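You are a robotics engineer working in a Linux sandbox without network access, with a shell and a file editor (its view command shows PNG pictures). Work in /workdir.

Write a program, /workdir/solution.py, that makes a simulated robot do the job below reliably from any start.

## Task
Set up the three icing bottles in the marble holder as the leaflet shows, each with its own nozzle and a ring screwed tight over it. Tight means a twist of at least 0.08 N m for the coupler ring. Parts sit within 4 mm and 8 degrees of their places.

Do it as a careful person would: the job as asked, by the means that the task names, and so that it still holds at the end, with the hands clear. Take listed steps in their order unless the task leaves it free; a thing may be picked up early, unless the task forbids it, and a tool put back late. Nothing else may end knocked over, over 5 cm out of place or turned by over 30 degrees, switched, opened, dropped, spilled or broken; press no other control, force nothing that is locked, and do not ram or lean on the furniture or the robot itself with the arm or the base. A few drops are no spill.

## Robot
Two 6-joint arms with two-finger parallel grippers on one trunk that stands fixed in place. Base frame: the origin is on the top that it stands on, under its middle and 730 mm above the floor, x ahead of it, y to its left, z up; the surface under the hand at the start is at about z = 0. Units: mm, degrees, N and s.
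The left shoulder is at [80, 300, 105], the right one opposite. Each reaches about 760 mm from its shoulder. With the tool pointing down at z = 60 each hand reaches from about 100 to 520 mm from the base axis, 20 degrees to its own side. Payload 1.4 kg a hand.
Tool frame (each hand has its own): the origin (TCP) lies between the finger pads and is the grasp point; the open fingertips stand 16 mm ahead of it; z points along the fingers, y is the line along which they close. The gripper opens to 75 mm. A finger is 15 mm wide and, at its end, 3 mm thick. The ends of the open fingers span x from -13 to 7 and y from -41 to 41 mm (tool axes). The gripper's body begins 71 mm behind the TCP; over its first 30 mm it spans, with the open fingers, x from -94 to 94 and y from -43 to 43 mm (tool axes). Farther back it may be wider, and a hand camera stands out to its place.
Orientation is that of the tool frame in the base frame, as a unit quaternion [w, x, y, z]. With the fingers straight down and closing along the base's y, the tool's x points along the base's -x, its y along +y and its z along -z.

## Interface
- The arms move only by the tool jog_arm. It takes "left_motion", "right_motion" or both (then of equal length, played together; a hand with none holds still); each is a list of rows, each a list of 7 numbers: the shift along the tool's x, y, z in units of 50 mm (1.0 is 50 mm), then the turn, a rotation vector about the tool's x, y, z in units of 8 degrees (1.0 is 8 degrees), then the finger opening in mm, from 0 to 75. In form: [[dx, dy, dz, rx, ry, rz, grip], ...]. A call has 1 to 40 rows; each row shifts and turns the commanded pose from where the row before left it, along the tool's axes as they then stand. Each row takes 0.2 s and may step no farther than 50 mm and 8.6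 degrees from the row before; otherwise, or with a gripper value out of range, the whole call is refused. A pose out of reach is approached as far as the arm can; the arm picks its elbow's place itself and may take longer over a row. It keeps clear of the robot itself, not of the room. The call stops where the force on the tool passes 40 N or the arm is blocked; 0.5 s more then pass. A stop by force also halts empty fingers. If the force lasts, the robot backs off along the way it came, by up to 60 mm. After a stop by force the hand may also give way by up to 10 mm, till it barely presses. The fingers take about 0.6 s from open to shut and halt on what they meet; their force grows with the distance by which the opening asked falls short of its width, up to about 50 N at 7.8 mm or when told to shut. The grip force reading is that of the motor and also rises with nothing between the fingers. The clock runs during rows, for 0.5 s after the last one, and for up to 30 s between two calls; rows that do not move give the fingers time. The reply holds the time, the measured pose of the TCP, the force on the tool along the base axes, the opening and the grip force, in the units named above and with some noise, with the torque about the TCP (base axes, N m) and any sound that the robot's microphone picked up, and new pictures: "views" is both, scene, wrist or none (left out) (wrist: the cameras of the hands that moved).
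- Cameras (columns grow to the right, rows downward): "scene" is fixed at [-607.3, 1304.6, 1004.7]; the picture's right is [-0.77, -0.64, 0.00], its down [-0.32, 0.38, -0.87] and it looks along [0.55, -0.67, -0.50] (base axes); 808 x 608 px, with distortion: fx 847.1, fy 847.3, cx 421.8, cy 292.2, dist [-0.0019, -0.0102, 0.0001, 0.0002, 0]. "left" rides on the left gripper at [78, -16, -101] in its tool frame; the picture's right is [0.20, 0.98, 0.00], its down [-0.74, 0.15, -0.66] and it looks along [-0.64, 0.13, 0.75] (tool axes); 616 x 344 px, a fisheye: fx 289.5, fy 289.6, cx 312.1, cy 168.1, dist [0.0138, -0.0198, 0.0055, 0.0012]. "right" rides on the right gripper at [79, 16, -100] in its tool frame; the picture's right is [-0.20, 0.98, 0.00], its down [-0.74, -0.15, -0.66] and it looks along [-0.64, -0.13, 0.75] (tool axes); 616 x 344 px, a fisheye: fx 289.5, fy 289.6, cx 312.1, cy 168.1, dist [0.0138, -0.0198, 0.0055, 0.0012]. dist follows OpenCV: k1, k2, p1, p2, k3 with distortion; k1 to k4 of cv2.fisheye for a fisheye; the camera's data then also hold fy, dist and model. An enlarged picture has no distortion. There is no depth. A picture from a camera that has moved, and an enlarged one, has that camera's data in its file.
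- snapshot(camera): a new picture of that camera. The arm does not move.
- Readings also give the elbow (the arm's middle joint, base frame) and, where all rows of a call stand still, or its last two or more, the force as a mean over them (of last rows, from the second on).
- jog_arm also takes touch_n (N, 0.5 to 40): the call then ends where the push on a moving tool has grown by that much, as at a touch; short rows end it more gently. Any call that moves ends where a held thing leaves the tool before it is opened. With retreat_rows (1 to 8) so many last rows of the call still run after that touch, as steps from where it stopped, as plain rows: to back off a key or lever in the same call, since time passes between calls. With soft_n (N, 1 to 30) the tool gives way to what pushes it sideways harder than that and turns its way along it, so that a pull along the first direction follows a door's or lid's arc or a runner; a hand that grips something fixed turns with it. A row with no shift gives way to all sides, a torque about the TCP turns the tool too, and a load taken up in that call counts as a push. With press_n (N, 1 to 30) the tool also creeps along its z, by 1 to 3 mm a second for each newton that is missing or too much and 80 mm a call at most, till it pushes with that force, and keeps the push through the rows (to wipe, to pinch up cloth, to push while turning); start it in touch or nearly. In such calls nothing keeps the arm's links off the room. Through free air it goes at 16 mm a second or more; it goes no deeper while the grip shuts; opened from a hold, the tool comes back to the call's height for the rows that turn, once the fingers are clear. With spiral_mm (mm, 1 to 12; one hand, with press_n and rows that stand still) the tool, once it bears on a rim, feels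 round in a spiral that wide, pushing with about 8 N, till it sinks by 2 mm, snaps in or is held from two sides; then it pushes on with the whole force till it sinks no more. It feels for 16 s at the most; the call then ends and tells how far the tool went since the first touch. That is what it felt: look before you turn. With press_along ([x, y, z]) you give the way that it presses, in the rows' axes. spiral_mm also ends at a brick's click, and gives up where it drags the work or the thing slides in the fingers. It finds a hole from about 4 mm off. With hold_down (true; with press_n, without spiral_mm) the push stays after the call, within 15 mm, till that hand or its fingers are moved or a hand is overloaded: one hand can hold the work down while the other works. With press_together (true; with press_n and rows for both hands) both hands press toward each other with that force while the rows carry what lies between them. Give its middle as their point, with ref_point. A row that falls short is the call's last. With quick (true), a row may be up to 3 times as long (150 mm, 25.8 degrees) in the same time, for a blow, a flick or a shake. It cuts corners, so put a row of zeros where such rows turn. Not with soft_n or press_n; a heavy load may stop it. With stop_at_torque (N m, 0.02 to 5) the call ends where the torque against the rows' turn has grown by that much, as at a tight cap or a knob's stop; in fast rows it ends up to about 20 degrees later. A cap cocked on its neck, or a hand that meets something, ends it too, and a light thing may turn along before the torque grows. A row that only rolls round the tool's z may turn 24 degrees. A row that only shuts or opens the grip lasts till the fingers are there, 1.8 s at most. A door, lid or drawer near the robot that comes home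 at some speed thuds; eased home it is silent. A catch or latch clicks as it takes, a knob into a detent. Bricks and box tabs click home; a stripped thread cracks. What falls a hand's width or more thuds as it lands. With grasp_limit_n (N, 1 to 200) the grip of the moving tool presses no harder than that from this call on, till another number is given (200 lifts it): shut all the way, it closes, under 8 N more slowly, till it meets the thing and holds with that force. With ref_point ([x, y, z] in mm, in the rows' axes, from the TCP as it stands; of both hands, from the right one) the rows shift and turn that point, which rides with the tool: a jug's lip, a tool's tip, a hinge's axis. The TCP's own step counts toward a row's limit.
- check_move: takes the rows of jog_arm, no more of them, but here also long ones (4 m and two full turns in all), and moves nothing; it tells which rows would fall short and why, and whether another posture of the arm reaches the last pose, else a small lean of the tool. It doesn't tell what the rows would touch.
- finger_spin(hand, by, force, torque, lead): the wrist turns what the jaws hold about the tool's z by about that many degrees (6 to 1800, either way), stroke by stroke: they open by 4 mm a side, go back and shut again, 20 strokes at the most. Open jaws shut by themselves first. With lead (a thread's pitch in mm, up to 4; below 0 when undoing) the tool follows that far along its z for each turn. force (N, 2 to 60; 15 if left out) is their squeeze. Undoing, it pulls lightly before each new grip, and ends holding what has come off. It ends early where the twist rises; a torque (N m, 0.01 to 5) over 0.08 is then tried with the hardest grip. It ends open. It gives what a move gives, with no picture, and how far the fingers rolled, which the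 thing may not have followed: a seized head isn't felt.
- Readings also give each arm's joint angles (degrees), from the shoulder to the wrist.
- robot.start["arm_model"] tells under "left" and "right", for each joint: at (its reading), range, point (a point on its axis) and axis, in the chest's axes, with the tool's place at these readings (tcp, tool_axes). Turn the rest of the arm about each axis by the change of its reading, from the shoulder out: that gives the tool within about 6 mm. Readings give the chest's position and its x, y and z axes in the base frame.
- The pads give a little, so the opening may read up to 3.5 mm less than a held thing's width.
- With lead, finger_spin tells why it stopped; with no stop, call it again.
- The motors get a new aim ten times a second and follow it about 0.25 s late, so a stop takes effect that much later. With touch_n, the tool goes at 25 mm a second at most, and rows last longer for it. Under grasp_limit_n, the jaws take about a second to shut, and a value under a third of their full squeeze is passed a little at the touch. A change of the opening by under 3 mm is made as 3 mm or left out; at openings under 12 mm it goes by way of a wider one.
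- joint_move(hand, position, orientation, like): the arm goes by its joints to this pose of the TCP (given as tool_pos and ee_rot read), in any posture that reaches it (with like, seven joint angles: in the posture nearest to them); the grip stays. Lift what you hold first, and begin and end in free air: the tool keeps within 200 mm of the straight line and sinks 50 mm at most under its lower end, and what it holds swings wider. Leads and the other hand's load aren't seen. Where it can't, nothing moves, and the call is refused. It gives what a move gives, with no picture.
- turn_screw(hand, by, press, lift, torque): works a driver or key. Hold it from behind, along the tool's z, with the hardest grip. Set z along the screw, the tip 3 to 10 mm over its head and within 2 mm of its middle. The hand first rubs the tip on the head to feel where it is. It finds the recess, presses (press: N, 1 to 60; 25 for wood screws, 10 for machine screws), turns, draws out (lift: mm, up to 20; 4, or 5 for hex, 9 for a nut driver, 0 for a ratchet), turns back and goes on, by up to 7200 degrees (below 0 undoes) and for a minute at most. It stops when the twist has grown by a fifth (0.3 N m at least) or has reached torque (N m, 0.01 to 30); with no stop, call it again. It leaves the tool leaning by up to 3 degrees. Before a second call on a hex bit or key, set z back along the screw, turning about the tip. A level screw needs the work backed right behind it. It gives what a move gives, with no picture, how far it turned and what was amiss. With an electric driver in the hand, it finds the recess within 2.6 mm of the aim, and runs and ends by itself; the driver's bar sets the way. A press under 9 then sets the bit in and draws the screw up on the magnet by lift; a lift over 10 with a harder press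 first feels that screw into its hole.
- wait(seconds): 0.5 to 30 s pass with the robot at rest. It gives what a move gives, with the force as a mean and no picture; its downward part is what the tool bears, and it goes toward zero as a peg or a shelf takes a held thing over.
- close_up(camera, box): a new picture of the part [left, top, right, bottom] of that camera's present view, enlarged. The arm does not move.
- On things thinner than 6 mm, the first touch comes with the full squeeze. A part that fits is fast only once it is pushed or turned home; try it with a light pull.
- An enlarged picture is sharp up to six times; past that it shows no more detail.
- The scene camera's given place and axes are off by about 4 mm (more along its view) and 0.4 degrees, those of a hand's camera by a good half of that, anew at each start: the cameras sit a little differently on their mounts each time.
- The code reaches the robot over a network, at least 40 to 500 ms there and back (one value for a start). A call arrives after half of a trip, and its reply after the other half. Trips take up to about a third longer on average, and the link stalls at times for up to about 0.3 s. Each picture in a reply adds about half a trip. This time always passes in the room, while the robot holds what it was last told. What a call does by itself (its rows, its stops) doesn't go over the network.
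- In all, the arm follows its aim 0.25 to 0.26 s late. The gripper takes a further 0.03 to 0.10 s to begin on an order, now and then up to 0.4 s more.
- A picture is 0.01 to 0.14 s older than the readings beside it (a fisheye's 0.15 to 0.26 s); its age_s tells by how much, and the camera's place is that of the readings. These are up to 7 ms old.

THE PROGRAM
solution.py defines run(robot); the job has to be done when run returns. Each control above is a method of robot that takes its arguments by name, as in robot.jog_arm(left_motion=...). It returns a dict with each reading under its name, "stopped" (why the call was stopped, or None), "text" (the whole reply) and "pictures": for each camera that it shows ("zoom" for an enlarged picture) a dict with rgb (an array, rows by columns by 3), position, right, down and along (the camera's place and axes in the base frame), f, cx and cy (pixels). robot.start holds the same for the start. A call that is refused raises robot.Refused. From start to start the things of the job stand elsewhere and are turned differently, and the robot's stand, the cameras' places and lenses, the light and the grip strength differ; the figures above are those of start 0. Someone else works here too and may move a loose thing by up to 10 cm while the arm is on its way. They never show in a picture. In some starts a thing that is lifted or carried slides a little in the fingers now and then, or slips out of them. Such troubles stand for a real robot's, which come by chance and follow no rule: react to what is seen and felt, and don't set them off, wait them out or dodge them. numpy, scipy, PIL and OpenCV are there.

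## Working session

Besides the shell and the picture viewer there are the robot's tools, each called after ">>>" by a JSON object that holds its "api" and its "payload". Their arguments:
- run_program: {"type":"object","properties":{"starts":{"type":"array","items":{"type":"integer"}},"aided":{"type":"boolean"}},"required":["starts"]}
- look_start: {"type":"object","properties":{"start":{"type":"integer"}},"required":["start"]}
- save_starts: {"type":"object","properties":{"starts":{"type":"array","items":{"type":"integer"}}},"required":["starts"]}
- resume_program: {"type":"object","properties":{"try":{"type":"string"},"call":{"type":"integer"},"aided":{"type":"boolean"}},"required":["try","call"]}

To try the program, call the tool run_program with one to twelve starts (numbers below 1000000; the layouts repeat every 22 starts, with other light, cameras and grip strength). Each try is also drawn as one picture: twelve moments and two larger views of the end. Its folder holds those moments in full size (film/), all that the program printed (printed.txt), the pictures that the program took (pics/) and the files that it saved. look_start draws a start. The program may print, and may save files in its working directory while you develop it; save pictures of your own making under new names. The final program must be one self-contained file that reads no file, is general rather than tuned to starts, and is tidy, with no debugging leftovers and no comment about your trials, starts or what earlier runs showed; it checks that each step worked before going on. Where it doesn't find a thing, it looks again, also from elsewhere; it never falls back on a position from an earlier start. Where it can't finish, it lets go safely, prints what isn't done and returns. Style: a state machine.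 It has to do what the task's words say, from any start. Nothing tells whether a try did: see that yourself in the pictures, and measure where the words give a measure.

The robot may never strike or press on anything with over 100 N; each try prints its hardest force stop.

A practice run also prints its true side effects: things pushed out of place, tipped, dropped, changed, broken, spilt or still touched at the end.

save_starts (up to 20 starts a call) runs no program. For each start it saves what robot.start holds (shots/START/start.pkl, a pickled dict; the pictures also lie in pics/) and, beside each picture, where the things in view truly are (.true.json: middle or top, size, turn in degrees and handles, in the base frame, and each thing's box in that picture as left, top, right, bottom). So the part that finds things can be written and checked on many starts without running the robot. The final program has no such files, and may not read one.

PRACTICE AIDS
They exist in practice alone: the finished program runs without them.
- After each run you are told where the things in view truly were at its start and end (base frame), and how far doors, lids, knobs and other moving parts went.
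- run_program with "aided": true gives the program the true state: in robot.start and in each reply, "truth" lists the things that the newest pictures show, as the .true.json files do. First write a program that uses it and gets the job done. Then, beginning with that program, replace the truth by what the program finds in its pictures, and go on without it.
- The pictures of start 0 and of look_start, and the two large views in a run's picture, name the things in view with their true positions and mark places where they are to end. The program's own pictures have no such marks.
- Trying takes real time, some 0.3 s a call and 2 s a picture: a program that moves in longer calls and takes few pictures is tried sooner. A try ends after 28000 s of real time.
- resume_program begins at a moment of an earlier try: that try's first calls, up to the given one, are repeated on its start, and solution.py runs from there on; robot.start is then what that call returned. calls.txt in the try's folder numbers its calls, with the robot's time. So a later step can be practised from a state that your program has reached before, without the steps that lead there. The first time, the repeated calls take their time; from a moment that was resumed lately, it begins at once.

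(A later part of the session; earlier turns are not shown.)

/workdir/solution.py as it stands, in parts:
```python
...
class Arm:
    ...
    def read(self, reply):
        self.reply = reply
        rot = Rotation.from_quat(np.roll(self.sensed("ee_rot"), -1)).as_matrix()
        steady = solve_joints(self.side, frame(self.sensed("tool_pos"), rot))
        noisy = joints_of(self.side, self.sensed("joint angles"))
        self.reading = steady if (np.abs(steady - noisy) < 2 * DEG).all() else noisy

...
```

```bash
cd /workdir && cat build.sh && ./build.sh final && wc -l solution.py && awk 'length>110' solution.py | head && python -c "import ast;ast.parse(open('solution.py').read())" && grep -n -i -E "open\(|truth|pickle|imwrite|\.save|start 0|trial|debug" solution.py | head -20
```

```text
#!/bin/sh
cd /workdir
if [ "$1" = final ]; then cat src/p*.py > solution.py; else cat src/p*.py dev/wrap.py > solution.py; fi
python -m py_compile solution.py
2029 solution.py
        free = np.min([block.distance(places + height * UP) for block in self.blocks(*left_out) + FIXTURES], 0)
```

```bash
cd /workdir && sed -n 1,420p solution.py
```

```text
"""Sets up three icing bottles in the marble holder, each with its nozzle and a tight ring.

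The job is a state machine (class Job).  It rests on four layers:
  shapes    the parts and the gripper as convex solids, for seeing and for keeping clear
  vision    finds things by colour and measures them by fitting their outlines
  planning  inverse kinematics, clearance, paths, grasps and screwing strokes
  arms      motion with friction compensation, calibrated against the holder
Lengths are in mm and angles in radians, unless a name says degrees.  A pose is a 4 x 4
matrix in the base frame; a part's origin is the middle of its underside.
"""
import itertools
from collections import Counter, deque
from contextlib import suppress
from dataclasses import dataclass, replace

import cv2
import numpy as np
from numpy.linalg import inv, norm
from scipy.spatial import ConvexHull, cKDTree
from scipy.spatial.transform import Rotation

# What the leaflet shows: each bottle stands by the dot of its colour and has its own nozzle.
NOZZLE_FOR = {"pink": "silver", "yellow": "black", "green": "gold"}
POCKET_X = {"pink": -90.0, "yellow": 0.0, "green": 90.0}
POCKET_Y, POCKET_FLOOR, HOLDER_TOP = 4.0, 10.0, 38.0
NECK_HEIGHT = 88.0                                  # where a bottle's square body ends
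SEAT_HEIGHT = {"bottle": 0.0, "nozzle": 102.0, "ring": 96.5}    # over the pocket's floor
THREAD_DEPTH, THREAD_TURNS = 6.5, 2                 # from where a ring is set on to where it is home

DEG = np.pi / 180
UP = np.array([0.0, 0.0, 1.0])


# ------------------------------------------------------------------------------ geometry

def turn(axis, angle):
    """Rotation matrices about the x, y or z axis (0, 1, 2)."""
    angle = np.asarray(angle, float)
    i, j = (axis + 1) % 3, (axis + 2) % 3
    rot = np.zeros(angle.shape + (3, 3))
    rot[..., axis, axis] = 1
    rot[..., i, i] = rot[..., j, j] = np.cos(angle)
    rot[..., j, i], rot[..., i, j] = np.sin(angle), -np.sin(angle)
    return rot


def frame(place=(0, 0, 0), rot=np.eye(3)):
    place = np.asarray(place, float)
    pose = np.zeros(np.broadcast_shapes(place.shape[:-1], rot.shape[:-2]) + (4, 4))
    pose[..., :3, :3], pose[..., :3, 3], pose[..., 3, 3] = rot, place, 1
    return pose


def turned(axis, angle):
    return frame(rot=turn(axis, angle))


def apply(pose, points):
    return np.asarray(points, float) @ pose[:3, :3].T + pose[:3, 3]


def nudged(pose, step):
    """The pose shifted by step[:3] and turned about its origin by step[3:]."""
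    return frame(pose[:3, 3] + step[:3], Rotation.from_rotvec(step[3:]).as_matrix() @ pose[:3, :3])


def offset(pose, other):
    """The step that takes the other pose to this one."""
    spin = Rotation.from_matrix(pose[:3, :3] @ other[:3, :3].T).as_rotvec()
    return np.r_[pose[:3, 3] - other[:3, 3], spin]


def unit(vectors):
    vectors = np.asarray(vectors, float)
    return vectors / (norm(vectors, axis=-1, keepdims=True) + 1e-12)


def heading(pose):
    return np.arctan2(pose[1, 0] - pose[0, 1], pose[0, 0] + pose[1, 1])


def lean(pose):
    return np.arccos(np.clip(pose[2, 2], -1, 1))


def centred(pose, point, place):
    """The pose shifted so that its point stands over the place, and raised by that place's height."""
    return frame(place - apply(pose, point) * (1, 1, 0)) @ pose


def doubt(mm, degrees, lever=np.zeros(3)):
    """Covariance of a pose that shifts, and turns about a point that lies a lever behind it."""
    root = np.eye(6)
    root[:3, 3:] = np.cross(np.eye(3), lever).T
    root = root * np.r_[np.ones(3) * mm, np.ones(3) * degrees * DEG]
    return root @ root.T


# -------------------------------------------------------------------------------- shapes

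# How each paint stands out from its surroundings, as a direction in log RGB.
CONTRAST = {name: unit(way) for name, way in {
    "pink": (1, -.7, -.3), "yellow": (.6, .3, -1), "green": (-.4, 1, -.7), "gold": (.4, .1, -1),
    "black": (-1, -1, -1), "white": (1, .6, .3), "marble": (1, .1, -.7), "silver": (0, 0, 0),
    "paper": (1, .6, .3),
}.items()}
NOZZLE_PROFILE = ((12.1, 1.2), (11.8, 12), (9, 27), (5.7, 42))      # radii and heights


def circle(radius, z, middle=(0, 0), count=24):
    angle = np.arange(count) * 2 * np.pi / count
    return np.c_[middle[0] + radius * np.cos(angle), middle[1] + radius * np.sin(angle),
                 np.full(count, float(z))]


def lathe(*profile):
    return np.vstack([circle(radius, z) for radius, z in profile])


def rounded_square(half, radius, z):
    arc = circle(radius, z, (half - radius, half - radius), 16)[:5]
    return np.vstack([arc @ turn(2, k * np.pi / 2).T for k in range(4)])


def corners(xs, ys, zs):
    return np.array(list(itertools.product(xs, ys, zs)), float)


def edge_samples(start, end, outward, face, other_face, paint, spacing):
    """Points along an edge, each with its direction, outward side, two faces and contrast.

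    The edge shows where just one of its faces is turned to the eye; a printed line has a
    zero vector for its second face."""
    count = max(1, round(norm(end - start) / spacing))
    return [(start + (end - start) * (k + .5) / count, unit(end - start), outward, face,
             other_face, CONTRAST[paint]) for k in range(count)]


def printed_circle(radius, z, paint, middle=(0, 0), face=UP):
    loop = circle(radius, z, middle)
    return [sample for a, b in zip(loop, np.roll(loop, -1, axis=0)) for sample in
            edge_samples(a, b, np.cross(b - a, UP), face, np.zeros(3), paint, 3)]


class Solid:
    """A convex body of one paint."""

    def __init__(self, points, paint):
        self.hull, self.paint = ConvexHull(points), paint
        self.points = self.hull.points[self.hull.vertices]
        self.planes = np.unique(self.hull.equations.round(5), axis=0)

    def edges(self, spacing):
        normals, samples = self.hull.equations[:, :3], []
        for face, (simplex, others) in enumerate(zip(self.hull.simplices, self.hull.neighbors)):
            for k, other in enumerate(others):
                a, b = normals[face], normals[other]
                if other > face and a @ b < .99999:
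                    start, end = self.hull.points[np.delete(simplex, k)]
                    samples += edge_samples(start, end, a + b, a, b, self.paint, spacing)
        return samples

    def hides(self, eye, points, margin):
        """Which points lie in or behind the solid, grown by the margin, as seen from the eye."""
        at_eye = self.planes[:, :3] @ eye + self.planes[:, 3] - margin
        rate = (points - eye) @ self.planes[:, :3].T + 1e-9
        crossing = -at_eye / rate
        enters = np.where(rate < 0, crossing, 0).max(axis=1, initial=0)
        leaves = np.where(rate > 0, crossing, 1).min(axis=1, initial=1)
        return enters < leaves


@dataclass
class Block:
    """A box with rounded upright edges, for clearance; its pose is its middle."""
    pose: np.ndarray
    half: np.ndarray
    rounding: float = 0.0

    @staticmethod
    def upright(half_x, half_y, low, high, rounding=0.0, at=(0, 0)):
        return Block(frame((*at, (low + high) / 2)),
                     np.array([half_x, half_y, (high - low) / 2]), rounding)

    @staticmethod
    def post(radius, low, high, at=(0, 0)):
        return Block.upright(radius, radius, low, high, radius, at)

    def moved(self, pose):
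        return Block(pose @ self.pose, self.half, self.rounding)

    def distance(self, points):
        beyond = np.abs((points - self.pose[:3, 3]) @ self.pose[:3, :3]) - self.half
        flat = beyond[..., :2] + self.rounding
        side = norm(np.maximum(flat, 0), axis=-1) + np.minimum(flat.max(-1), 0) - self.rounding
        outside = np.hypot(np.maximum(side, 0), np.maximum(beyond[..., 2], 0))
        return outside + np.minimum(np.maximum(side, beyond[..., 2]), 0)


class Shape:
    """A rigid thing: its solids and edges to see it by, and blocks to keep clear of."""

    def __init__(self, solids, lines=(), spacing=2.0, blocks=(), spots=()):
        self.solids, self.blocks, self.spots = solids, blocks, spots
        groups = [solid.edges(spacing) for solid in solids]
        for owner, samples in lines:
            groups[owner] += samples
        self.edges = np.array([sample for group in groups for sample in group])
        self.owner = np.repeat(np.arange(len(groups)), [len(group) for group in groups])
        self.points = np.vstack([solid.points for solid in solids])
        self.middle = (self.points.min(0) + self.points.max(0)) / 2
        self.radius = norm(self.points - self.middle, axis=1).max()

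    def outline(self, pose, eye):
        """The edge samples that show from the eye, in the shape's frame."""
        eye = apply(inv(pose), eye)
        sight = unit(eye - self.edges[:, 0])
        facing = np.einsum("nfk,nk->nf", self.edges[:, 3:5], sight) > 0
        shown = np.flatnonzero(facing[:, 0] != facing[:, 1])
        for index, solid in enumerate(self.solids):
            hidden = solid.hides(eye, self.edges[shown, 0], 0.2) & (self.owner[shown] != index)
            shown = shown[~hidden]
        return self.edges[shown]

    def hides(self, pose, eye, points, margin):
        hidden = np.zeros(len(points), bool)
        aside = norm(np.cross(apply(pose, self.middle) - eye, unit(points - eye)), axis=1)
        near = aside < self.radius + margin
        if near.any():
            back = inv(pose)
            for solid in self.solids:
                hidden[near] |= solid.hides(apply(back, eye), apply(back, points[near]), margin)
        return hidden


class MirrorNozzle(Shape):
    """Lying down, it mirrors the table and hardly shows, but for the zone that mirrors the room."""

    def outline(self, pose, eye):
        edges = super().outline(pose, eye)
        if lean(pose) < 60 * DEG:
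            return edges
        radii, heights = np.transpose(NOZZLE_PROFILE)
        levels, around = np.linspace(heights[0], heights[-1], 19), circle(1, 0, count=120)
        radii = np.interp(levels, heights, radii)
        points = radii[:, None, None] * around + levels[:, None, None] * UP
        normals = unit(around - np.gradient(radii, levels)[:, None, None] * UP)
        sight = unit(apply(inv(pose), eye) - points)
        facing = (sight * normals).sum(-1)
        lit = (facing > 0) & ((2 * facing[..., None] * normals - sight) @ pose[2, :3] > 0)
        sideways = np.broadcast_to(np.cross(UP, around), points.shape)
        lengthways, ends = np.cross(normals, sideways), np.zeros(lit.shape)
        ends[0, ::3], ends[-1, ::6] = -1, 1
        groups = [edges[edges[:, 5].any(1)]]
        for way in (1, -1):
            for border, along, outward in ((~np.roll(lit, -way, 1), lengthways, sideways),
                                           (ends == way, sideways, lengthways)):
                samples = (points, along, way * outward, normals, normals, CONTRAST["white"])
                groups.append(np.stack(np.broadcast_arrays(*samples), 2)[lit & border])
        return np.vstack(groups)


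def bottle_shape(paint):
    level = rounded_square(21, 8, 67)
    return Shape(
        [Solid(np.vstack([rounded_square(20.3, 7.5, 0), rounded_square(21, 8, 2), level]), paint),
         Solid(np.vstack([level, rounded_square(21, 8, 81), circle(12.6, 88.3)]), "white"),
         Solid(lathe((12.6, 88.3), (13.5, 93), (13.5, 102)), "white"),
         Solid(lathe((9.6, 102), (9.5, 108), (8.1, 112)), "white")],
        [(3, printed_circle(6.1, 112.3, paint))], 3,
        [Block.upright(21, 21, 0, 86, 8), Block.post(13.5, 86, 102), Block.post(10, 102, 112)])


def nozzle_shape(paint):
    return (MirrorNozzle if paint == "silver" else Shape)(
        [Solid(lathe(*NOZZLE_PROFILE), paint), Solid(lathe((13.4, 0), (13.4, 1.2)), paint)],
        [(1, printed_circle(11, 0, "black", face=-UP))] * (paint != "black"),
        blocks=[Block.post(13, 0, 16), Block.post(11, 16, 29), Block.post(8, 29, 42)])


def ring_shape():
    return Shape([Solid(lathe((18.7, 0), (18.7, 16), (17, 18)), "white")],
                 [(0, printed_circle(12.5, 18, "black")),
                  (0, printed_circle(14.5, 0, "black", face=-UP))],
                 blocks=[Block.post(18.7, 0, 18)])


def holder_shape():
    lines, spots = [], []
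    for paint, x in POCKET_X.items():
        spots.append((paint, np.array([x, -34, HOLDER_TOP])))
        lines += printed_circle(8.05, HOLDER_TOP, paint, (x, -34))
        for k in range(4):
            side = frame((x, POCKET_Y, HOLDER_TOP), turn(2, k * np.pi / 2))
            out, chamfer = side[:3, 0], unit(UP - side[:3, 0])
            rim = apply(side, corners([24.75], [-17, 17], [0]))
            throat = apply(side, corners([21.75], [-17, 17], [-3]))
            lines += edge_samples(*rim, out, UP, chamfer, "black", 5)
            lines += edge_samples(*throat, out, chamfer, np.zeros(3), "black", 5)
    return Shape([Solid(corners((-140, 140), (-46, 46), (0, HOLDER_TOP)), "marble")],
                 [(0, lines)], 5, [Block.upright(140, 46, 0, HOLDER_TOP)], spots)


def leaflet_shape():
    """The board on its stand; the printed bottles are its spots.  All behind it is kept out of."""
    board = frame((0, -96.5, 2), turn(0, 58 * DEG))
    spots = [(paint, apply(board, (x, y, 0))) for paint, x, y in (
        ("pink", -40, 201), ("yellow", -2, 195), ("green", 33, 189),
        ("pink", -39, 72), ("yellow", -4, 65), ("green", 33, 60))]
    return Shape([Solid(apply(board, corners((-210, 210), (0, 303), (-2, 0))), "paper"),
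                  Solid(corners((-210, 210), (-94, 96.5), (0, 2)), "marble")], (), 10,
                 [Block(board @ frame((0, 150, -60)), np.array([214, 158, 64])),
                  Block.upright(900, 100, 0, 900, at=(0, 230))], spots)


def finger_shape(side):
    """One finger in the tool frame, with its pad at y = 0."""
    tip = corners((6.7, -5.6), (.3, 3), [16])
    waist = corners((7, -27.8), (.6, 7.7), [-11.7])
    root = np.vstack([[(7, 25.3, -53.9)], corners([7], (4, 25.2), [-62]),
                      corners([-94], (9, 20), (-55, -70))])
    return Shape([Solid(np.vstack(points) * (1, side, 1), "black")
                  for points in ((tip, waist), (waist, root))])


BOTTLES = {paint: bottle_shape(paint) for paint in NOZZLE_FOR}
NOZZLES = {paint: nozzle_shape(paint) for paint in NOZZLE_FOR.values()}
RING, HOLDER, LEAFLET = ring_shape(), holder_shape(), leaflet_shape()
# The ways a part can rest on the table; the first is upright.
RESTS = {"bottle": [frame(), frame(21 * UP, turn(1, 90 * DEG)),
                    frame(26.5 * UP, turn(1, 90 * DEG) @ turn(2, 45 * DEG))],
         "nozzle": [frame(), frame(14 * UP, turn(1, 102 * DEG))],
         "ring": [frame(), frame(18.5 * UP, turn(1, 90 * DEG)), frame(18 * UP, turn(1, 180 * DEG))]}
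FINGERS = {side: finger_shape(side) for side in (1, -1)}
OPEN_FINGERS = Shape([Solid(solid.points + (0, 37.5 * side, 0), "black")
                      for side, finger in FINGERS.items() for solid in finger.solids])
PALM = Shape([Solid(corners((-94, 8), (-70, 70), (-95, -61)), "black"),
              Solid(corners((-94, -50), (-45, 45), (-70, -47)), "black")], spacing=50)
# -------------------------------------------------------------------------------- vision

MAP_CELL = 3.0
MAP_XY = np.stack(np.meshgrid(np.arange(-200, 930, MAP_CELL), np.arange(-870, 870, MAP_CELL),
                              indexing="ij"), -1)


def sample(image, pixels):
    """Bilinear lookup; pixels outside the picture give zero."""
    grid = pixels.astype(np.float32).reshape(len(pixels), -1, 2)
    return cv2.remap(image, grid, None, cv2.INTER_LINEAR).reshape(pixels.shape[:-1] + image.shape[2:])


def blur(image, sigma):
    return cv2.GaussianBlur(image.astype(np.float32), (0, 0), sigma)


def reported_pose(picture):
    axes = np.c_[picture["right"], picture["down"], picture["along"]]
    return frame(picture["position"], Rotation.from_matrix(axes).as_matrix())


class View:
    """A picture, the camera it was taken by, and the robot's own parts that may be in it."""

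    def __init__(self, camera, picture, lens=np.eye(4), scale=1.0):
        self.camera, self.lens = camera, lens
        self.locate(camera.pose)
        self.focal = np.array([picture["f"], picture.get("fy", picture["f"])]) * scale
        self.centre = (np.array([picture["cx"], picture["cy"]]) + .5) * scale - .5
        self.fisheye = picture.get("model") == "fisheye"
        self.distortion = picture.get("dist", np.zeros(4))
        self.rgb = blur(cv2.resize(np.asarray(picture["rgb"]), None, fx=scale, fy=scale,
                                   interpolation=cv2.INTER_AREA), 0.7)
        self.size = np.array(self.rgb.shape[1::-1])
        self.log = np.log(self.rgb + 20)
        self.slopes, self.masks = {}, {}

    def locate(self, camera_pose, shapes=(), balls=np.zeros((0, 4))):
        self.pose = camera_pose @ self.lens
        self.eye, self.shapes, self.balls = self.pose[:3, 3], list(shapes), balls

    def project(self, points):
        local = (points - self.eye) @ self.pose[:3, :3]
        radius, k = np.hypot(local[..., 0], local[..., 1]) + 1e-9, self.distortion
        if self.fisheye:
            t = np.minimum(np.arctan2(radius, local[..., 2]), 1.5)
            t = t * (1 + t**2 * (k[0] + t**2 * (k[1] + t**2 * (k[2] + t**2 * k[3]))))
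        else:
            t = np.minimum(radius / np.maximum(local[..., 2], 1e-6), 4)
            square = np.minimum(t**2, 1)
            t = t * (1 + square * (k[0] + square * k[1]))
        return self.centre + self.focal * local[..., :2] * (t / radius)[..., None]

    def pixel_size(self, point):
        return norm(point - self.eye) / self.focal[0]

    def resolves(self, shape, point):
        return shape.radius > 14 * self.pixel_size(point)

    def within(self, pixels, border=4):
        inside = ((pixels >= border) & (pixels < self.size - border)).all(-1)
        return inside & (not self.fisheye or norm(pixels - self.centre, axis=-1) < .5 * self.size[0])

    def sees(self, points, others):
        """Which points are in the picture and hidden by neither the robot nor the other things."""
        clear = self.within(self.project(points))
        for shape, pose in self.shapes + others:
            clear &= ~shape.hides(pose, self.eye, points, 1.0)
        rays, to_balls = unit(points - self.eye), self.balls[:, :3] - self.eye
        along = np.clip(rays @ to_balls.T, 0, norm(points - self.eye, axis=1)[:, None])
        gap = norm(rays[:, None] * along[..., None] - to_balls, axis=-1)
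        return clear & (gap > self.balls[:, 3]).all(1)

    def edge_strength(self, pixels, normals, contrast, sigma):
        """How well the picture shows an edge of the given direction and contrast at the pixels."""
        if sigma not in self.slopes:
            smooth = blur(self.log, sigma) if sigma else self.log
            self.slopes[sigma] = [cv2.Sobel(smooth, cv2.CV_32F, *way) * (1 + sigma / 2) / 8
                                  for way in ((1, 0), (0, 1))]
        right, down = (sample(slope, pixels) for slope in self.slopes[sigma])
        nx, ny = normals.astype(np.float32).T[..., None, None]
```

```bash
cd /workdir && sed -n 420,900p solution.py
```

```text
        nx, ny = normals.astype(np.float32).T[..., None, None]
        across, along = right * nx + down * ny, down * nx - right * ny
        expected = -np.einsum("nsc,nc->ns", across, contrast.astype(np.float32))
        total, sideways = (np.einsum("nsc,nsc->ns", v, v) for v in (across, along))
        unexpected = np.where(contrast.any(1), .25, 1.5)[:, None] * np.sqrt(total)
        return np.maximum(expected, unexpected) * (total / (total + 2 * sideways + 1e-9))**2

    def mask(self, paint):
        """Where the picture shows a paint, or the table.  Hues are taken against the table's."""
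        if not self.masks:
            red, green, blue = np.moveaxis(np.log(self.rgb + 8), -1, 0)
            warm, leafy, light = red - blue, green - (red + blue) / 2, (red + green + blue) / 3
            bluish = (warm < -.15) & (light > 3.9) & (np.abs(leafy) < .18)
            if bluish.mean() > .02:
                warm, leafy, light = (c - np.median(c[bluish]) for c in (warm, leafy, light))
            else:
                warm, light = warm + .4, light - np.median(light)
            grey = (warm > .2) & (warm < .8) & (np.abs(leafy + .04) < .13)
            self.masks = {
                "table": (np.abs(warm) < .2) & (np.abs(leafy) < .07) & (light > -.7),
                "pink": (leafy < -.19) & (warm > .4),
                "yellow": (warm > .9) & (leafy > .05) & (red > green - .1),
                "gold": (warm > .65) & (leafy > .02) & (red > green - .1),
                "green": (leafy > .16) & (green > red + .12),
                "black": light < -.8,
                "white": grey & (light > -.25),
                "marble": grey,
                "silver": (light > -.9) & ((warm < .75) | (leafy < 0)),
                "detail": np.clip(norm(blur(self.log, .7) - blur(self.log, 2.2), axis=-1) * 40 - .6, 0, 1)}
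            self.masks["paper"] = ~self.masks["table"]
        return self.masks[paint].astype(np.float32)

    def plan(self, image, z):
        """The image laid out on the table's map, as if all it shows were at this height."""
        points = np.dstack([MAP_XY, np.full(MAP_XY.shape[:2], float(z))])
        pixels = self.project(points)
        return sample(image, pixels) * (self.within(pixels) & (unit(self.eye - points)[..., 2] > .2))

    def uncovered(self, others):
        """An image that is 0 on the robot and on the other things, and 1 elsewhere."""
        image = np.ones(self.rgb.shape[:2], np.float32)
        ball = unit(corners(*[(-1, -.4, .4, 1)] * 3))
        bodies = [row[:3] + row[3] * ball for row in self.balls if norm(row[:3] - self.eye) > row[3]]
        bodies += [apply(pose, solid.points + 4 * unit(solid.points - solid.points.mean(0)))
                   for shape, pose in self.shapes + others for solid in shape.solids]
        for points in bodies:
            if (unit(points - self.eye) @ self.pose[:3, 2]).mean() > .25:
                cv2.fillConvexPoly(image, cv2.convexHull(self.project(points).astype(np.int32)), 0)
        return image


@dataclass
class Sighting:
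    pose: np.ndarray
    match: float = 0.0      # share of the outline in view that lies on edges of the picture
    shown: float = 0.0      # share of the outline that is in view
    information: np.ndarray = None
    paint: float = 0.0      # share of the thing that shows its colour
    surprise: float = 0.0   # by how many standard deviations it is off the expected pose


class Outline:
    """A shape's visible outline at a pose, in a view."""

    def __init__(self, view, shape, pose, others, most=400):
        edges = shape.outline(pose, view.eye)
        clear = view.sees(apply(pose, edges[:, 0]), others)
        edges = edges[clear][::clear.sum() // most + 1]
        self.shown, self.count = clear.sum() / max(len(clear), 1), len(edges)
        points = apply(pose, edges[:, 0])
        # White stands out from the table; against the room behind it may as well look dark.
        pale = (edges[:, 5] == CONTRAST["white"]).all(1) & (unit(points - view.eye)[:, 2] > -.3)
        self.contrast = edges[:, 5] * ~pale[:, None]
        self.pixels = view.project(points)
        shift = np.stack([view.project(points + .01 * axis) - self.pixels for axis in np.eye(3)], -1) * 100
        along, outward = (np.einsum("npk,nk->np", shift, edges[:, k] @ pose[:3, :3].T) for k in (1, 2))
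        self.weight = np.minimum(norm(along, axis=1) * view.pixel_size(pose[:3, 3]), 1)
        self.normals = unit(along[:, ::-1] * (1, -1))
        self.normals *= np.where((self.normals * outward).sum(1) < 0, -1, 1)[:, None]
        # How each pixel moves with a small step of the pose.
        self.motion = np.concatenate([shift, np.cross((points - pose[:3, 3])[:, None], shift)], -1)

    def across(self, distances):
        return self.pixels[:, None] + self.normals[:, None] * distances[..., None]

    def match(self, strength):
        return self.weight @ np.tanh(strength / .02) / self.weight.sum()


def rough_poses(view, shape, guess, spread, others, keep):
    """Slides the outline over the picture, for a number of poses drawn around the guess."""
    outline = Outline(view, shape, guess, others, 90)
    if outline.count < 8:
        return []
    slide = outline.motion.mean(0)
    scatter = slide @ spread @ slide.T + np.eye(2)
    gain = spread @ slide.T @ inv(scatter)
    reach = min(2.5 * np.sqrt(np.linalg.eigvalsh(scatter)[-1]), 120)
    step = max(2, int(np.ceil(reach / 18)))
    ticks = np.arange(-(reach // step), reach // step + 1) * step
    shifts = np.stack(np.meshgrid(ticks, ticks), -1).reshape(-1, 2)
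    unlikely = ((shifts @ inv(scatter)) * shifts).sum(1)
    shifts, unlikely = shifts[unlikely < 8], unlikely[unlikely < 8]
    draws = np.random.default_rng(0).multivariate_normal(np.zeros(6), spread, 40)
    draws = np.vstack([np.zeros(6), draws - draws @ slide.T @ gain.T])
    change = np.einsum("np,npk,dk->dn", outline.normals, outline.motion, draws)
    tried, found = [], []
    for draw, moved in zip(draws, change):
        if any(np.std(moved - other) < .55 * step for other in tried):
            continue
        tried.append(moved)
        variant = Outline(view, shape, nudged(guess, draw), others, 90)
        if variant.count >= 8:
            strength = view.edge_strength(variant.pixels[:, None] + shifts, variant.normals,
                                          variant.contrast, .6 * step)
            score = variant.match(strength / 2) - .008 * unlikely
            found.append((score.max(), nudged(guess, draw + gain @ shifts[score.argmax()])))
    return [pose for _, pose in sorted(found, key=lambda item: -item[0])[:keep]]


def refine(view, shape, pose, guess, spread, others):
    """Pulls the outline onto the picture's edges, with the guess as a prior."""
    prior, window = inv(spread), np.arange(-2.5, 2.6, .5)
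    for reach in (5, 4, 3, 2, 2, 1.5, 1.5):
        outline = Outline(view, shape, pose, others)
        if outline.count < 8:
            return Sighting(guess)
        steps = np.arange(-2 * reach, 2 * reach + .1, .5)
        strength = view.edge_strength(outline.across(steps), outline.normals, outline.contrast, 0)
        best = (strength * np.exp(-.5 * (steps / reach)**2)).argmax(1)
        miss = steps[best]
        for _ in range(2):
            colours = sample(view.rgb, outline.across(miss[:, None] + window))
            jump = (colours[:, 8] - colours[:, 2])[:, None]
            slope = np.maximum((np.diff(colours, axis=1) * jump).sum(-1), 0)**2 + 1e-9
            miss = miss + slope @ (window[1:] - .25) / slope.sum(1)
        weight = outline.weight * np.tanh(strength[np.arange(len(best)), best] / .02)**2
        weight = 2 * weight / (1 + (miss / (.35 * reach))**2)
        rows = np.einsum("np,npk->nk", outline.normals, outline.motion)
        # Blur can move all edges outward or inward alike; that says nothing of the pose.
        weighted = rows.T * weight - np.outer(rows.T @ weight, weight) / (weight.sum() + 8)
        information = weighted @ rows
        pull = weighted @ miss - prior @ offset(pose, guess)
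        pose = nudged(pose, np.linalg.solve(information + prior, pull))
    on_edge = strength[np.arange(len(best)), best] * (np.abs(miss) < 1.3)
    return Sighting(pose, outline.match(on_edge), outline.shown, information)


def measure(view, shape, guess, spread, others=(), keep=3):
    """The pose near the guess at which the shape's outline fits the view best."""
    others = list(others)
    fits = [refine(view, shape, pose, guess, spread, others)
            for pose in rough_poses(view, shape, guess, spread, others, keep)]
    return max(fits, key=lambda fit: fit.match, default=Sighting(guess))


def paint_share(view, shape, pose, others):
    """How much of the shape's main solid shows its paint."""
    main, *rest = shape.solids
    points = .8 * shape.edges[shape.owner == 0, 0][::3] + .2 * main.points.mean(0)
    for solid in rest:
        points = points[~solid.hides(apply(inv(pose), view.eye), points, 0)]
    points = apply(pose, points)[view.sees(apply(pose, points), others)]
    return sample(view.mask(main.paint), view.project(points)).mean() if len(points) > 8 else 1.0


def table_share(view, shape, pose, clear):
    """How much of a band around the shape shows the table, where the view is clear."""
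    pixels, size = view.project(apply(pose, shape.points)), view.pixel_size(pose[:3, 3])
    sides = ConvexHull(pixels, qhull_options="QJ").equations
    ticks = np.linspace(pixels.min(0) - 18 / size, pixels.max(0) + 18 / size, 30)
    grid = np.stack(np.meshgrid(*ticks.T), -1)
    gap = (grid @ sides[:, :2].T + sides[:, 2]).max(-1) * size
    band = ((gap > 5) & (gap < 18)) * (1.03 - sample(1 - clear, grid))
    return (sample(view.mask("table"), grid) * band).sum() / (band.sum() + 1e-6)


def peaks(plan, size, floor, most):
    """Places on the map where a patch of about this size stands out, the strongest first."""
    sigma = size / MAP_CELL / 3
    relief = blur(plan, sigma) - blur(plan, 2.5 * sigma)
    window = np.ones((2 * int(2 * sigma) + 1,) * 2, np.uint8)
    top = (relief == cv2.dilate(relief, window)) & (relief > floor)
    return MAP_XY[top][np.argsort(-relief[top])[:most]]


def spot_poses(view, shape, slack):
    """Poses on the table at which the shape's coloured spots fall on such spots of the view."""
    model = np.array([complex(*point[:2]) for _, point in shape.spots])
    seen = [peaks(view.plan(view.mask(paint), point[2]), 18, .08, 14) @ (1, 1j)
            for paint, point in shape.spots]
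    found = {}
    for i, j in itertools.combinations(range(len(model)), 2):
        for a, b in itertools.product(seen[i], seen[j]):
            spin = (b - a) / (model[j] - model[i])
            if abs(abs(spin) - 1) * abs(model[j] - model[i]) > slack:
                continue
            expected = a + spin * (model - model[i])
            nearest = np.array([min(places, key=lambda p: abs(p - at), default=np.inf)
                                for places, at in zip(seen, expected)])
            hit = np.abs(nearest - expected) < slack
            ours, theirs = model[hit], nearest[hit]
            angle = np.angle(np.vdot(ours - ours.mean(), theirs - theirs.mean()))
            origins = theirs - ours * np.exp(1j * angle)
            if 2 * hit.sum() >= len(model):
                pose = frame((origins.mean().real, origins.mean().imag, 0), turn(2, angle))
                found[tuple(theirs)] = (origins.std() / slack - hit.sum(), pose)
    return [pose for _, pose in sorted(found.values(), key=lambda item: item[0])[:4]]


# ---------------------------------------------------------------------------- kinematics

SIDES = {"left": 1, "right": -1}
JOINT_AXES = (2, 1, 1, 1, 2, 0)
LINKS = np.array([(20, 0, 105), (0, 0, 264), (245, 0, 60), (74, 0, 0), (0, 0, 0), (166.3, 0, -44)])
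FLANGE = np.array([(0, 0, 1), (0, 1, 0), (-1, 0, 0)], float)
JOINTS_LOW = np.array([-140, -70, -61, -85, -82, -113]) * DEG
JOINTS_HIGH = np.array([140, 110, 80, 85, 82, 113]) * DEG
DRAWN_IN = np.array([0, -30, 0, 80, 0, 0]) * DEG
PINCH = np.array([-1.0, 0, 8])      # where the pads meet a part, in the tool frame
WIDE_OPEN = 75.0

# The robot as balls (x, y, z, radius): links in their own frames, the hand in the tool frame.
UPPER_ARM_BALLS = np.linspace((0, 0, 0, 42), (0, 0, 264, 42), 7)
FOREARM_BALLS = np.linspace((40, 0, 55, 38), (215, 0, 60, 31), 6)
WRIST_BALLS = np.array([(0, 0, 0, 38), (40, 0, 10, 34), (85, 0, 0, 34), (74, 0, 65, 40)])
PALM_BALLS = np.array([(-44, 0, z, 33) for z in (-110, -135)]
                      + [(x, y, -80, 17) for x in (-80, -44, -8) for y in (-30, 0, 30)])
CAMERA_BALLS = np.array([(85, -18, -111, 18), (60, -15, -116, 9), (38, -12, -119, 8), (14, -9, -122, 8)])
FINGER_BALLS = np.array([(x, y, z, radius) for y, z, radius, xs in (
    (1.5, 13, 3, (3.5, -3)), (2.5, 2, 4, (3, -13)), (4, -11, 5, (2, -12, -25)),
    (7, -25, 7, (0, -20, -40)), (11, -42, 10, (-3, -30, -58)), (13, -60, 12, (-5, -32, -58, -84)))
    for x in xs])
MAST_BALLS = np.vstack([np.linspace((0, 0, 70, 32), (-165, 0, 546, 32), 14),
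                        [(0, 0, 20, 56), (-163, 0, 610, 35), (-130, 0, 670, 75)]])


def foot(side):
    return np.array([60.0, 300.0 * side, 0])


def parked(side):
    return np.r_[30 * DEG * side, DRAWN_IN[1:]]


def camera_mount(side):
    right, along = np.array([.2024 * side, .9793, 0]), np.array([-.6432, .1333 * side, .754])
    return frame((78.3, -16.2 * side, -101), np.c_[right, np.cross(along, right), along])


def joints_of(side, degrees):
    """The six joint angles used here, from the seven that the robot reads."""
    a = np.asarray(degrees, float)
    return np.array([-side * a[0], a[1], a[3] - 90, a[4], side * (a[5] - 90), -side * a[6]]) * DEG


def link_poses(side, joints):
    """The poses of the six links and, last, of the tool."""
    place, rot, poses = foot(side), np.eye(3), []
    for k, axis in enumerate(JOINT_AXES):
        rot = rot @ turn(axis, joints[..., k])
        poses.append(frame(place, rot))
        place = place + rot @ LINKS[k]
    return poses + [frame(place, rot @ FLANGE)]


def tool_pose(side, joints):
    return link_poses(side, joints)[-1]


def solve_joints(side, pose):
    """Inverse kinematics with the elbow up; NaN where the pose is out of reach."""
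    rot = pose[..., :3, :3] @ FLANGE.T
    wrist = pose[..., :3, 3] - rot @ LINKS[5] - foot(side) - LINKS[0, 2] * UP
    yaw = np.arctan2(wrist[..., 1], wrist[..., 0])
    rest = turn(2, -yaw) @ rot
    swing = np.arcsin(np.clip(rest[..., 1, 0], -1, 1))
    pitch = (np.arctan2(-rest[..., 2, 0], rest[..., 0, 0]) + np.pi / 2) % (2 * np.pi) - np.pi / 2
    roll = np.arctan2(-rest[..., 1, 2], rest[..., 1, 1])
    out = np.hypot(wrist[..., 0], wrist[..., 1]) - LINKS[0, 0] - LINKS[3, 0] * np.cos(pitch)
    rise = wrist[..., 2] + LINKS[3, 0] * np.sin(pitch)
    upper, fore = norm(LINKS[1:3], axis=1)
    cosine = (out**2 + rise**2 - upper**2 - fore**2) / (2 * upper * fore)
    bend = np.arccos(np.where(np.abs(cosine) <= 1, cosine, np.nan))
    shoulder = np.arctan2(out, rise) - np.arctan2(fore * np.sin(bend), upper + fore * np.cos(bend))
    elbow = bend + np.arctan2(LINKS[2, 2], LINKS[2, 0]) - np.pi / 2
    return np.stack([yaw, shoulder, elbow, pitch - shoulder - elbow, swing, roll], -1)


def hand_balls(side, gap):
    fingers = [(FINGER_BALLS + (0, gap / 2, 0, 0)) * (1, way, 1, 1) for way in (1, -1)]
    return np.vstack([PALM_BALLS, CAMERA_BALLS * (1, side, 1, 1)] + fingers)


def place_balls(pose, balls):
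    centres = balls[:, :3] @ np.swapaxes(pose[..., :3, :3], -1, -2) + pose[..., None, :3, 3]
    return np.concatenate([centres, np.broadcast_to(balls[:, 3:], centres.shape[:-1] + (1,))], -1)


def link_balls(poses):
    return np.concatenate([place_balls(pose, balls) for pose, balls in
                           zip(poses[1:], (UPPER_ARM_BALLS, FOREARM_BALLS, WRIST_BALLS))], -2)


def arm_balls(side, joints, gap):
    poses = link_poses(side, joints)
    return np.vstack([link_balls(poses), place_balls(poses[-1], hand_balls(side, gap))])


# -------------------------------------------------------------------------------- belief

# Trust in a thing's place: it goes up with each look that shows the thing, and down with each miss.
MISSING, DOUBTFUL, KNOWN, CHECKED = range(4)


class Belief:
    """A Kalman filter over all that is known by sight: things, cameras and joint errors."""

    def __init__(self):
        self.unknowns, self.spread = [], np.zeros((0, 0))

    def update(self, levers, spread, surprise, information):
        """Takes in a pose that was fitted with this spread as its prior."""
        reach = self.spread @ levers.T
        steps = reach @ np.linalg.solve(spread, surprise)
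        gained = reach @ np.linalg.solve(np.eye(6) + information @ spread, information) @ reach.T
        self.spread -= (gained + gained.T) / 2
        for unknown in self.unknowns:
            value, step = unknown.value, steps[unknown.slot]
            unknown.value = nudged(value, step) if value.ndim == 2 else value + step


class Unknown:
    """Six numbers of the belief: a pose, or an angle for each joint."""

    def __init__(self, belief, value, spread):
        self.belief, self.slot = belief, slice(len(belief.spread), len(belief.spread) + 6)
        belief.unknowns.append(self)
        belief.spread = np.pad(belief.spread, (0, 6))
        self.reset(value, spread)

    def reset(self, value, spread, keep=0.0):
        self.value = value
        self.belief.spread[self.slot] *= keep
        self.belief.spread[:, self.slot] *= keep
        self.belief.spread[self.slot, self.slot] += spread


class Body(Unknown):
    """A pose in the base frame, or in the frame of what carries it: an arm or another body."""

    def __init__(self, belief, value, spread, carrier=None):
        super().__init__(belief, value, spread)
        self.carrier = carrier

    @property
    def pose(self):
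        return self.carrier.pose @ self.value if self.carrier else self.value

    def levers(self, point):
        """How a frame that rides on this body at the point moves with each number of the belief."""
        rows = self.carrier.levers(point) if self.carrier else np.zeros((6, len(self.belief.spread)))
        axes = self.carrier.pose[:3, :3] if self.carrier else np.eye(3)
        swing = np.cross(axes.T, point - self.pose[:3, 3]).T
        rows[:, self.slot] = np.block([[axes, swing], [np.zeros((3, 3)), axes]])
        return rows


class Thing(Body):
    def __init__(self, belief, name, shape):
        super().__init__(belief, frame(), doubt(1, 1))
        self.name, self.kind, self.shape = name, name.split()[-1], shape
        self.trust = MISSING
        self.last_known = None  # its pose when it was last trusted
        self.vain_looks = 0     # looks for it since then
        self.fallen = False     # whether it may lie any way up
        self.pocket = None      # the colour of the pocket that it is set up in

    @property
    def found(self):
        return self.trust > MISSING

    @property
    def middle(self):
        return apply(self.pose, self.shape.middle)

    def put(self, value, spread, carrier=None, trust=KNOWN):
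        self.reset(value, spread)
        self.carrier, self.trust = carrier, trust


# ---------------------------------------------------------------------------------- arms

class Setback(Exception):
    """A step did not go as it should."""


class Arm:
    """One arm.  Its joints and poses are the true ones: the readings, corrected by sight."""

    def __init__(self, robot, name, belief):
        self.robot, self.name, self.side = robot, name, SIDES[name]
        self.zero = Unknown(belief, np.zeros(6), np.diag(np.repeat([1.2, 2.2], 3) * DEG)**2)
        self.play = Unknown(belief, np.zeros(6), np.zeros((6, 6)))
        self.camera = Body(belief, camera_mount(self.side), doubt(2, .3), self)
        self.read(robot.start)
        self.aim, self.grip, self.last_look = self.reading, WIDE_OPEN, self.reading
        self.viewpoints = deque(maxlen=8)
        # Friction holds each joint back by its drag; its aim is also off by a steady bias.
        self.drag, self.bias = np.array([.2, .55, .4, .3, .35, .3]) * DEG, np.zeros(6)

    def read(self, reply):
        self.reply = reply
        rot = Rotation.from_quat(np.roll(self.sensed("ee_rot"), -1)).as_matrix()
        steady = solve_joints(self.side, frame(self.sensed("tool_pos"), rot))
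        noisy = joints_of(self.side, self.sensed("joint angles"))
        self.reading = steady if (np.abs(steady - noisy) < 2 * DEG).all() else noisy

    def sensed(self, what):
        return self.reply[f"{self.name}_{what}"]

    @property
    def gap(self):
        return self.sensed("finger_gap")

    @property
    def error(self):
        return self.zero.value + self.play.value

    @property
    def joints(self):
        return self.reading + self.error

    @property
    def pose(self):
        return tool_pose(self.side, self.joints)

    def levers(self, point):
        """How a frame that rides on the tool at the point moves with each number of the belief."""
        rows = np.zeros((6, len(self.zero.belief.spread)))
        rows[:, self.zero.slot] = rows[:, self.play.slot] = np.transpose(
            [np.r_[np.cross(link[:3, k], point - link[:3, 3]), link[:3, k]]
             for link, k in zip(link_poses(self.side, self.joints), JOINT_AXES)])
        return rows

    def forget_play(self):
        """What sag and backlash did at the last look holds less the farther the arm has gone."""
        keep = .9 * np.exp(-norm(self.reading - self.last_look) / (60 * DEG))
        self.play.reset(keep * self.play.value, np.eye(6) * (1 - keep**2) * (.3 * DEG)**2, keep)
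        self.last_look = self.reading

    def solve(self, poses, pivots, most, step=4 * DEG):
        """Joints for tool poses, and how far the hand has to lean out about the pivots for them."""
        joints, leans = np.full((len(poses), 6), np.nan), np.full(len(poses), np.inf)
        axes = unit(np.cross(pivots - foot(self.side), UP))
        for angle in np.arange(0, most + 1e-6, step):
            todo = np.flatnonzero(np.isinf(leans))
            if not len(todo):
                break
            rot = Rotation.from_rotvec(axes[todo] * angle).as_matrix()
            tried = solve_joints(self.side, frame(pivots[todo], rot) @ frame(-pivots[todo]) @ poses[todo])
            fits = ((tried - self.error > JOINTS_LOW) & (tried - self.error < JOINTS_HIGH)).all(1)
            joints[todo[fits]], leans[todo[fits]] = tried[fits], angle
        return joints, leans

    def jog(self, aims, **options):
        """Sends the motors through these aims, one row each.  Returns why it stopped, if it did."""
        for first in range(0, len(aims), 40):
            part = aims[first:first + 40]
            poses = tool_pose(self.side, np.vstack([self.aim, part]))
            steps = inv(poses[:-1]) @ poses[1:]
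            spins = Rotation.from_matrix(steps[:, :3, :3]).as_rotvec()
            rows = np.c_[steps[:, :3, 3] / 50, spins / (8 * DEG), np.full(len(part), self.grip)]
            self.read(self.robot.jog_arm(**{f"{self.name}_motion": rows.tolist()}, **options))
            if self.reply["stopped"]:
                self.aim = self.reading
                return self.reply["stopped"]
            self.aim = part[-1]
        return None

    def paced(self, path, pace):
```

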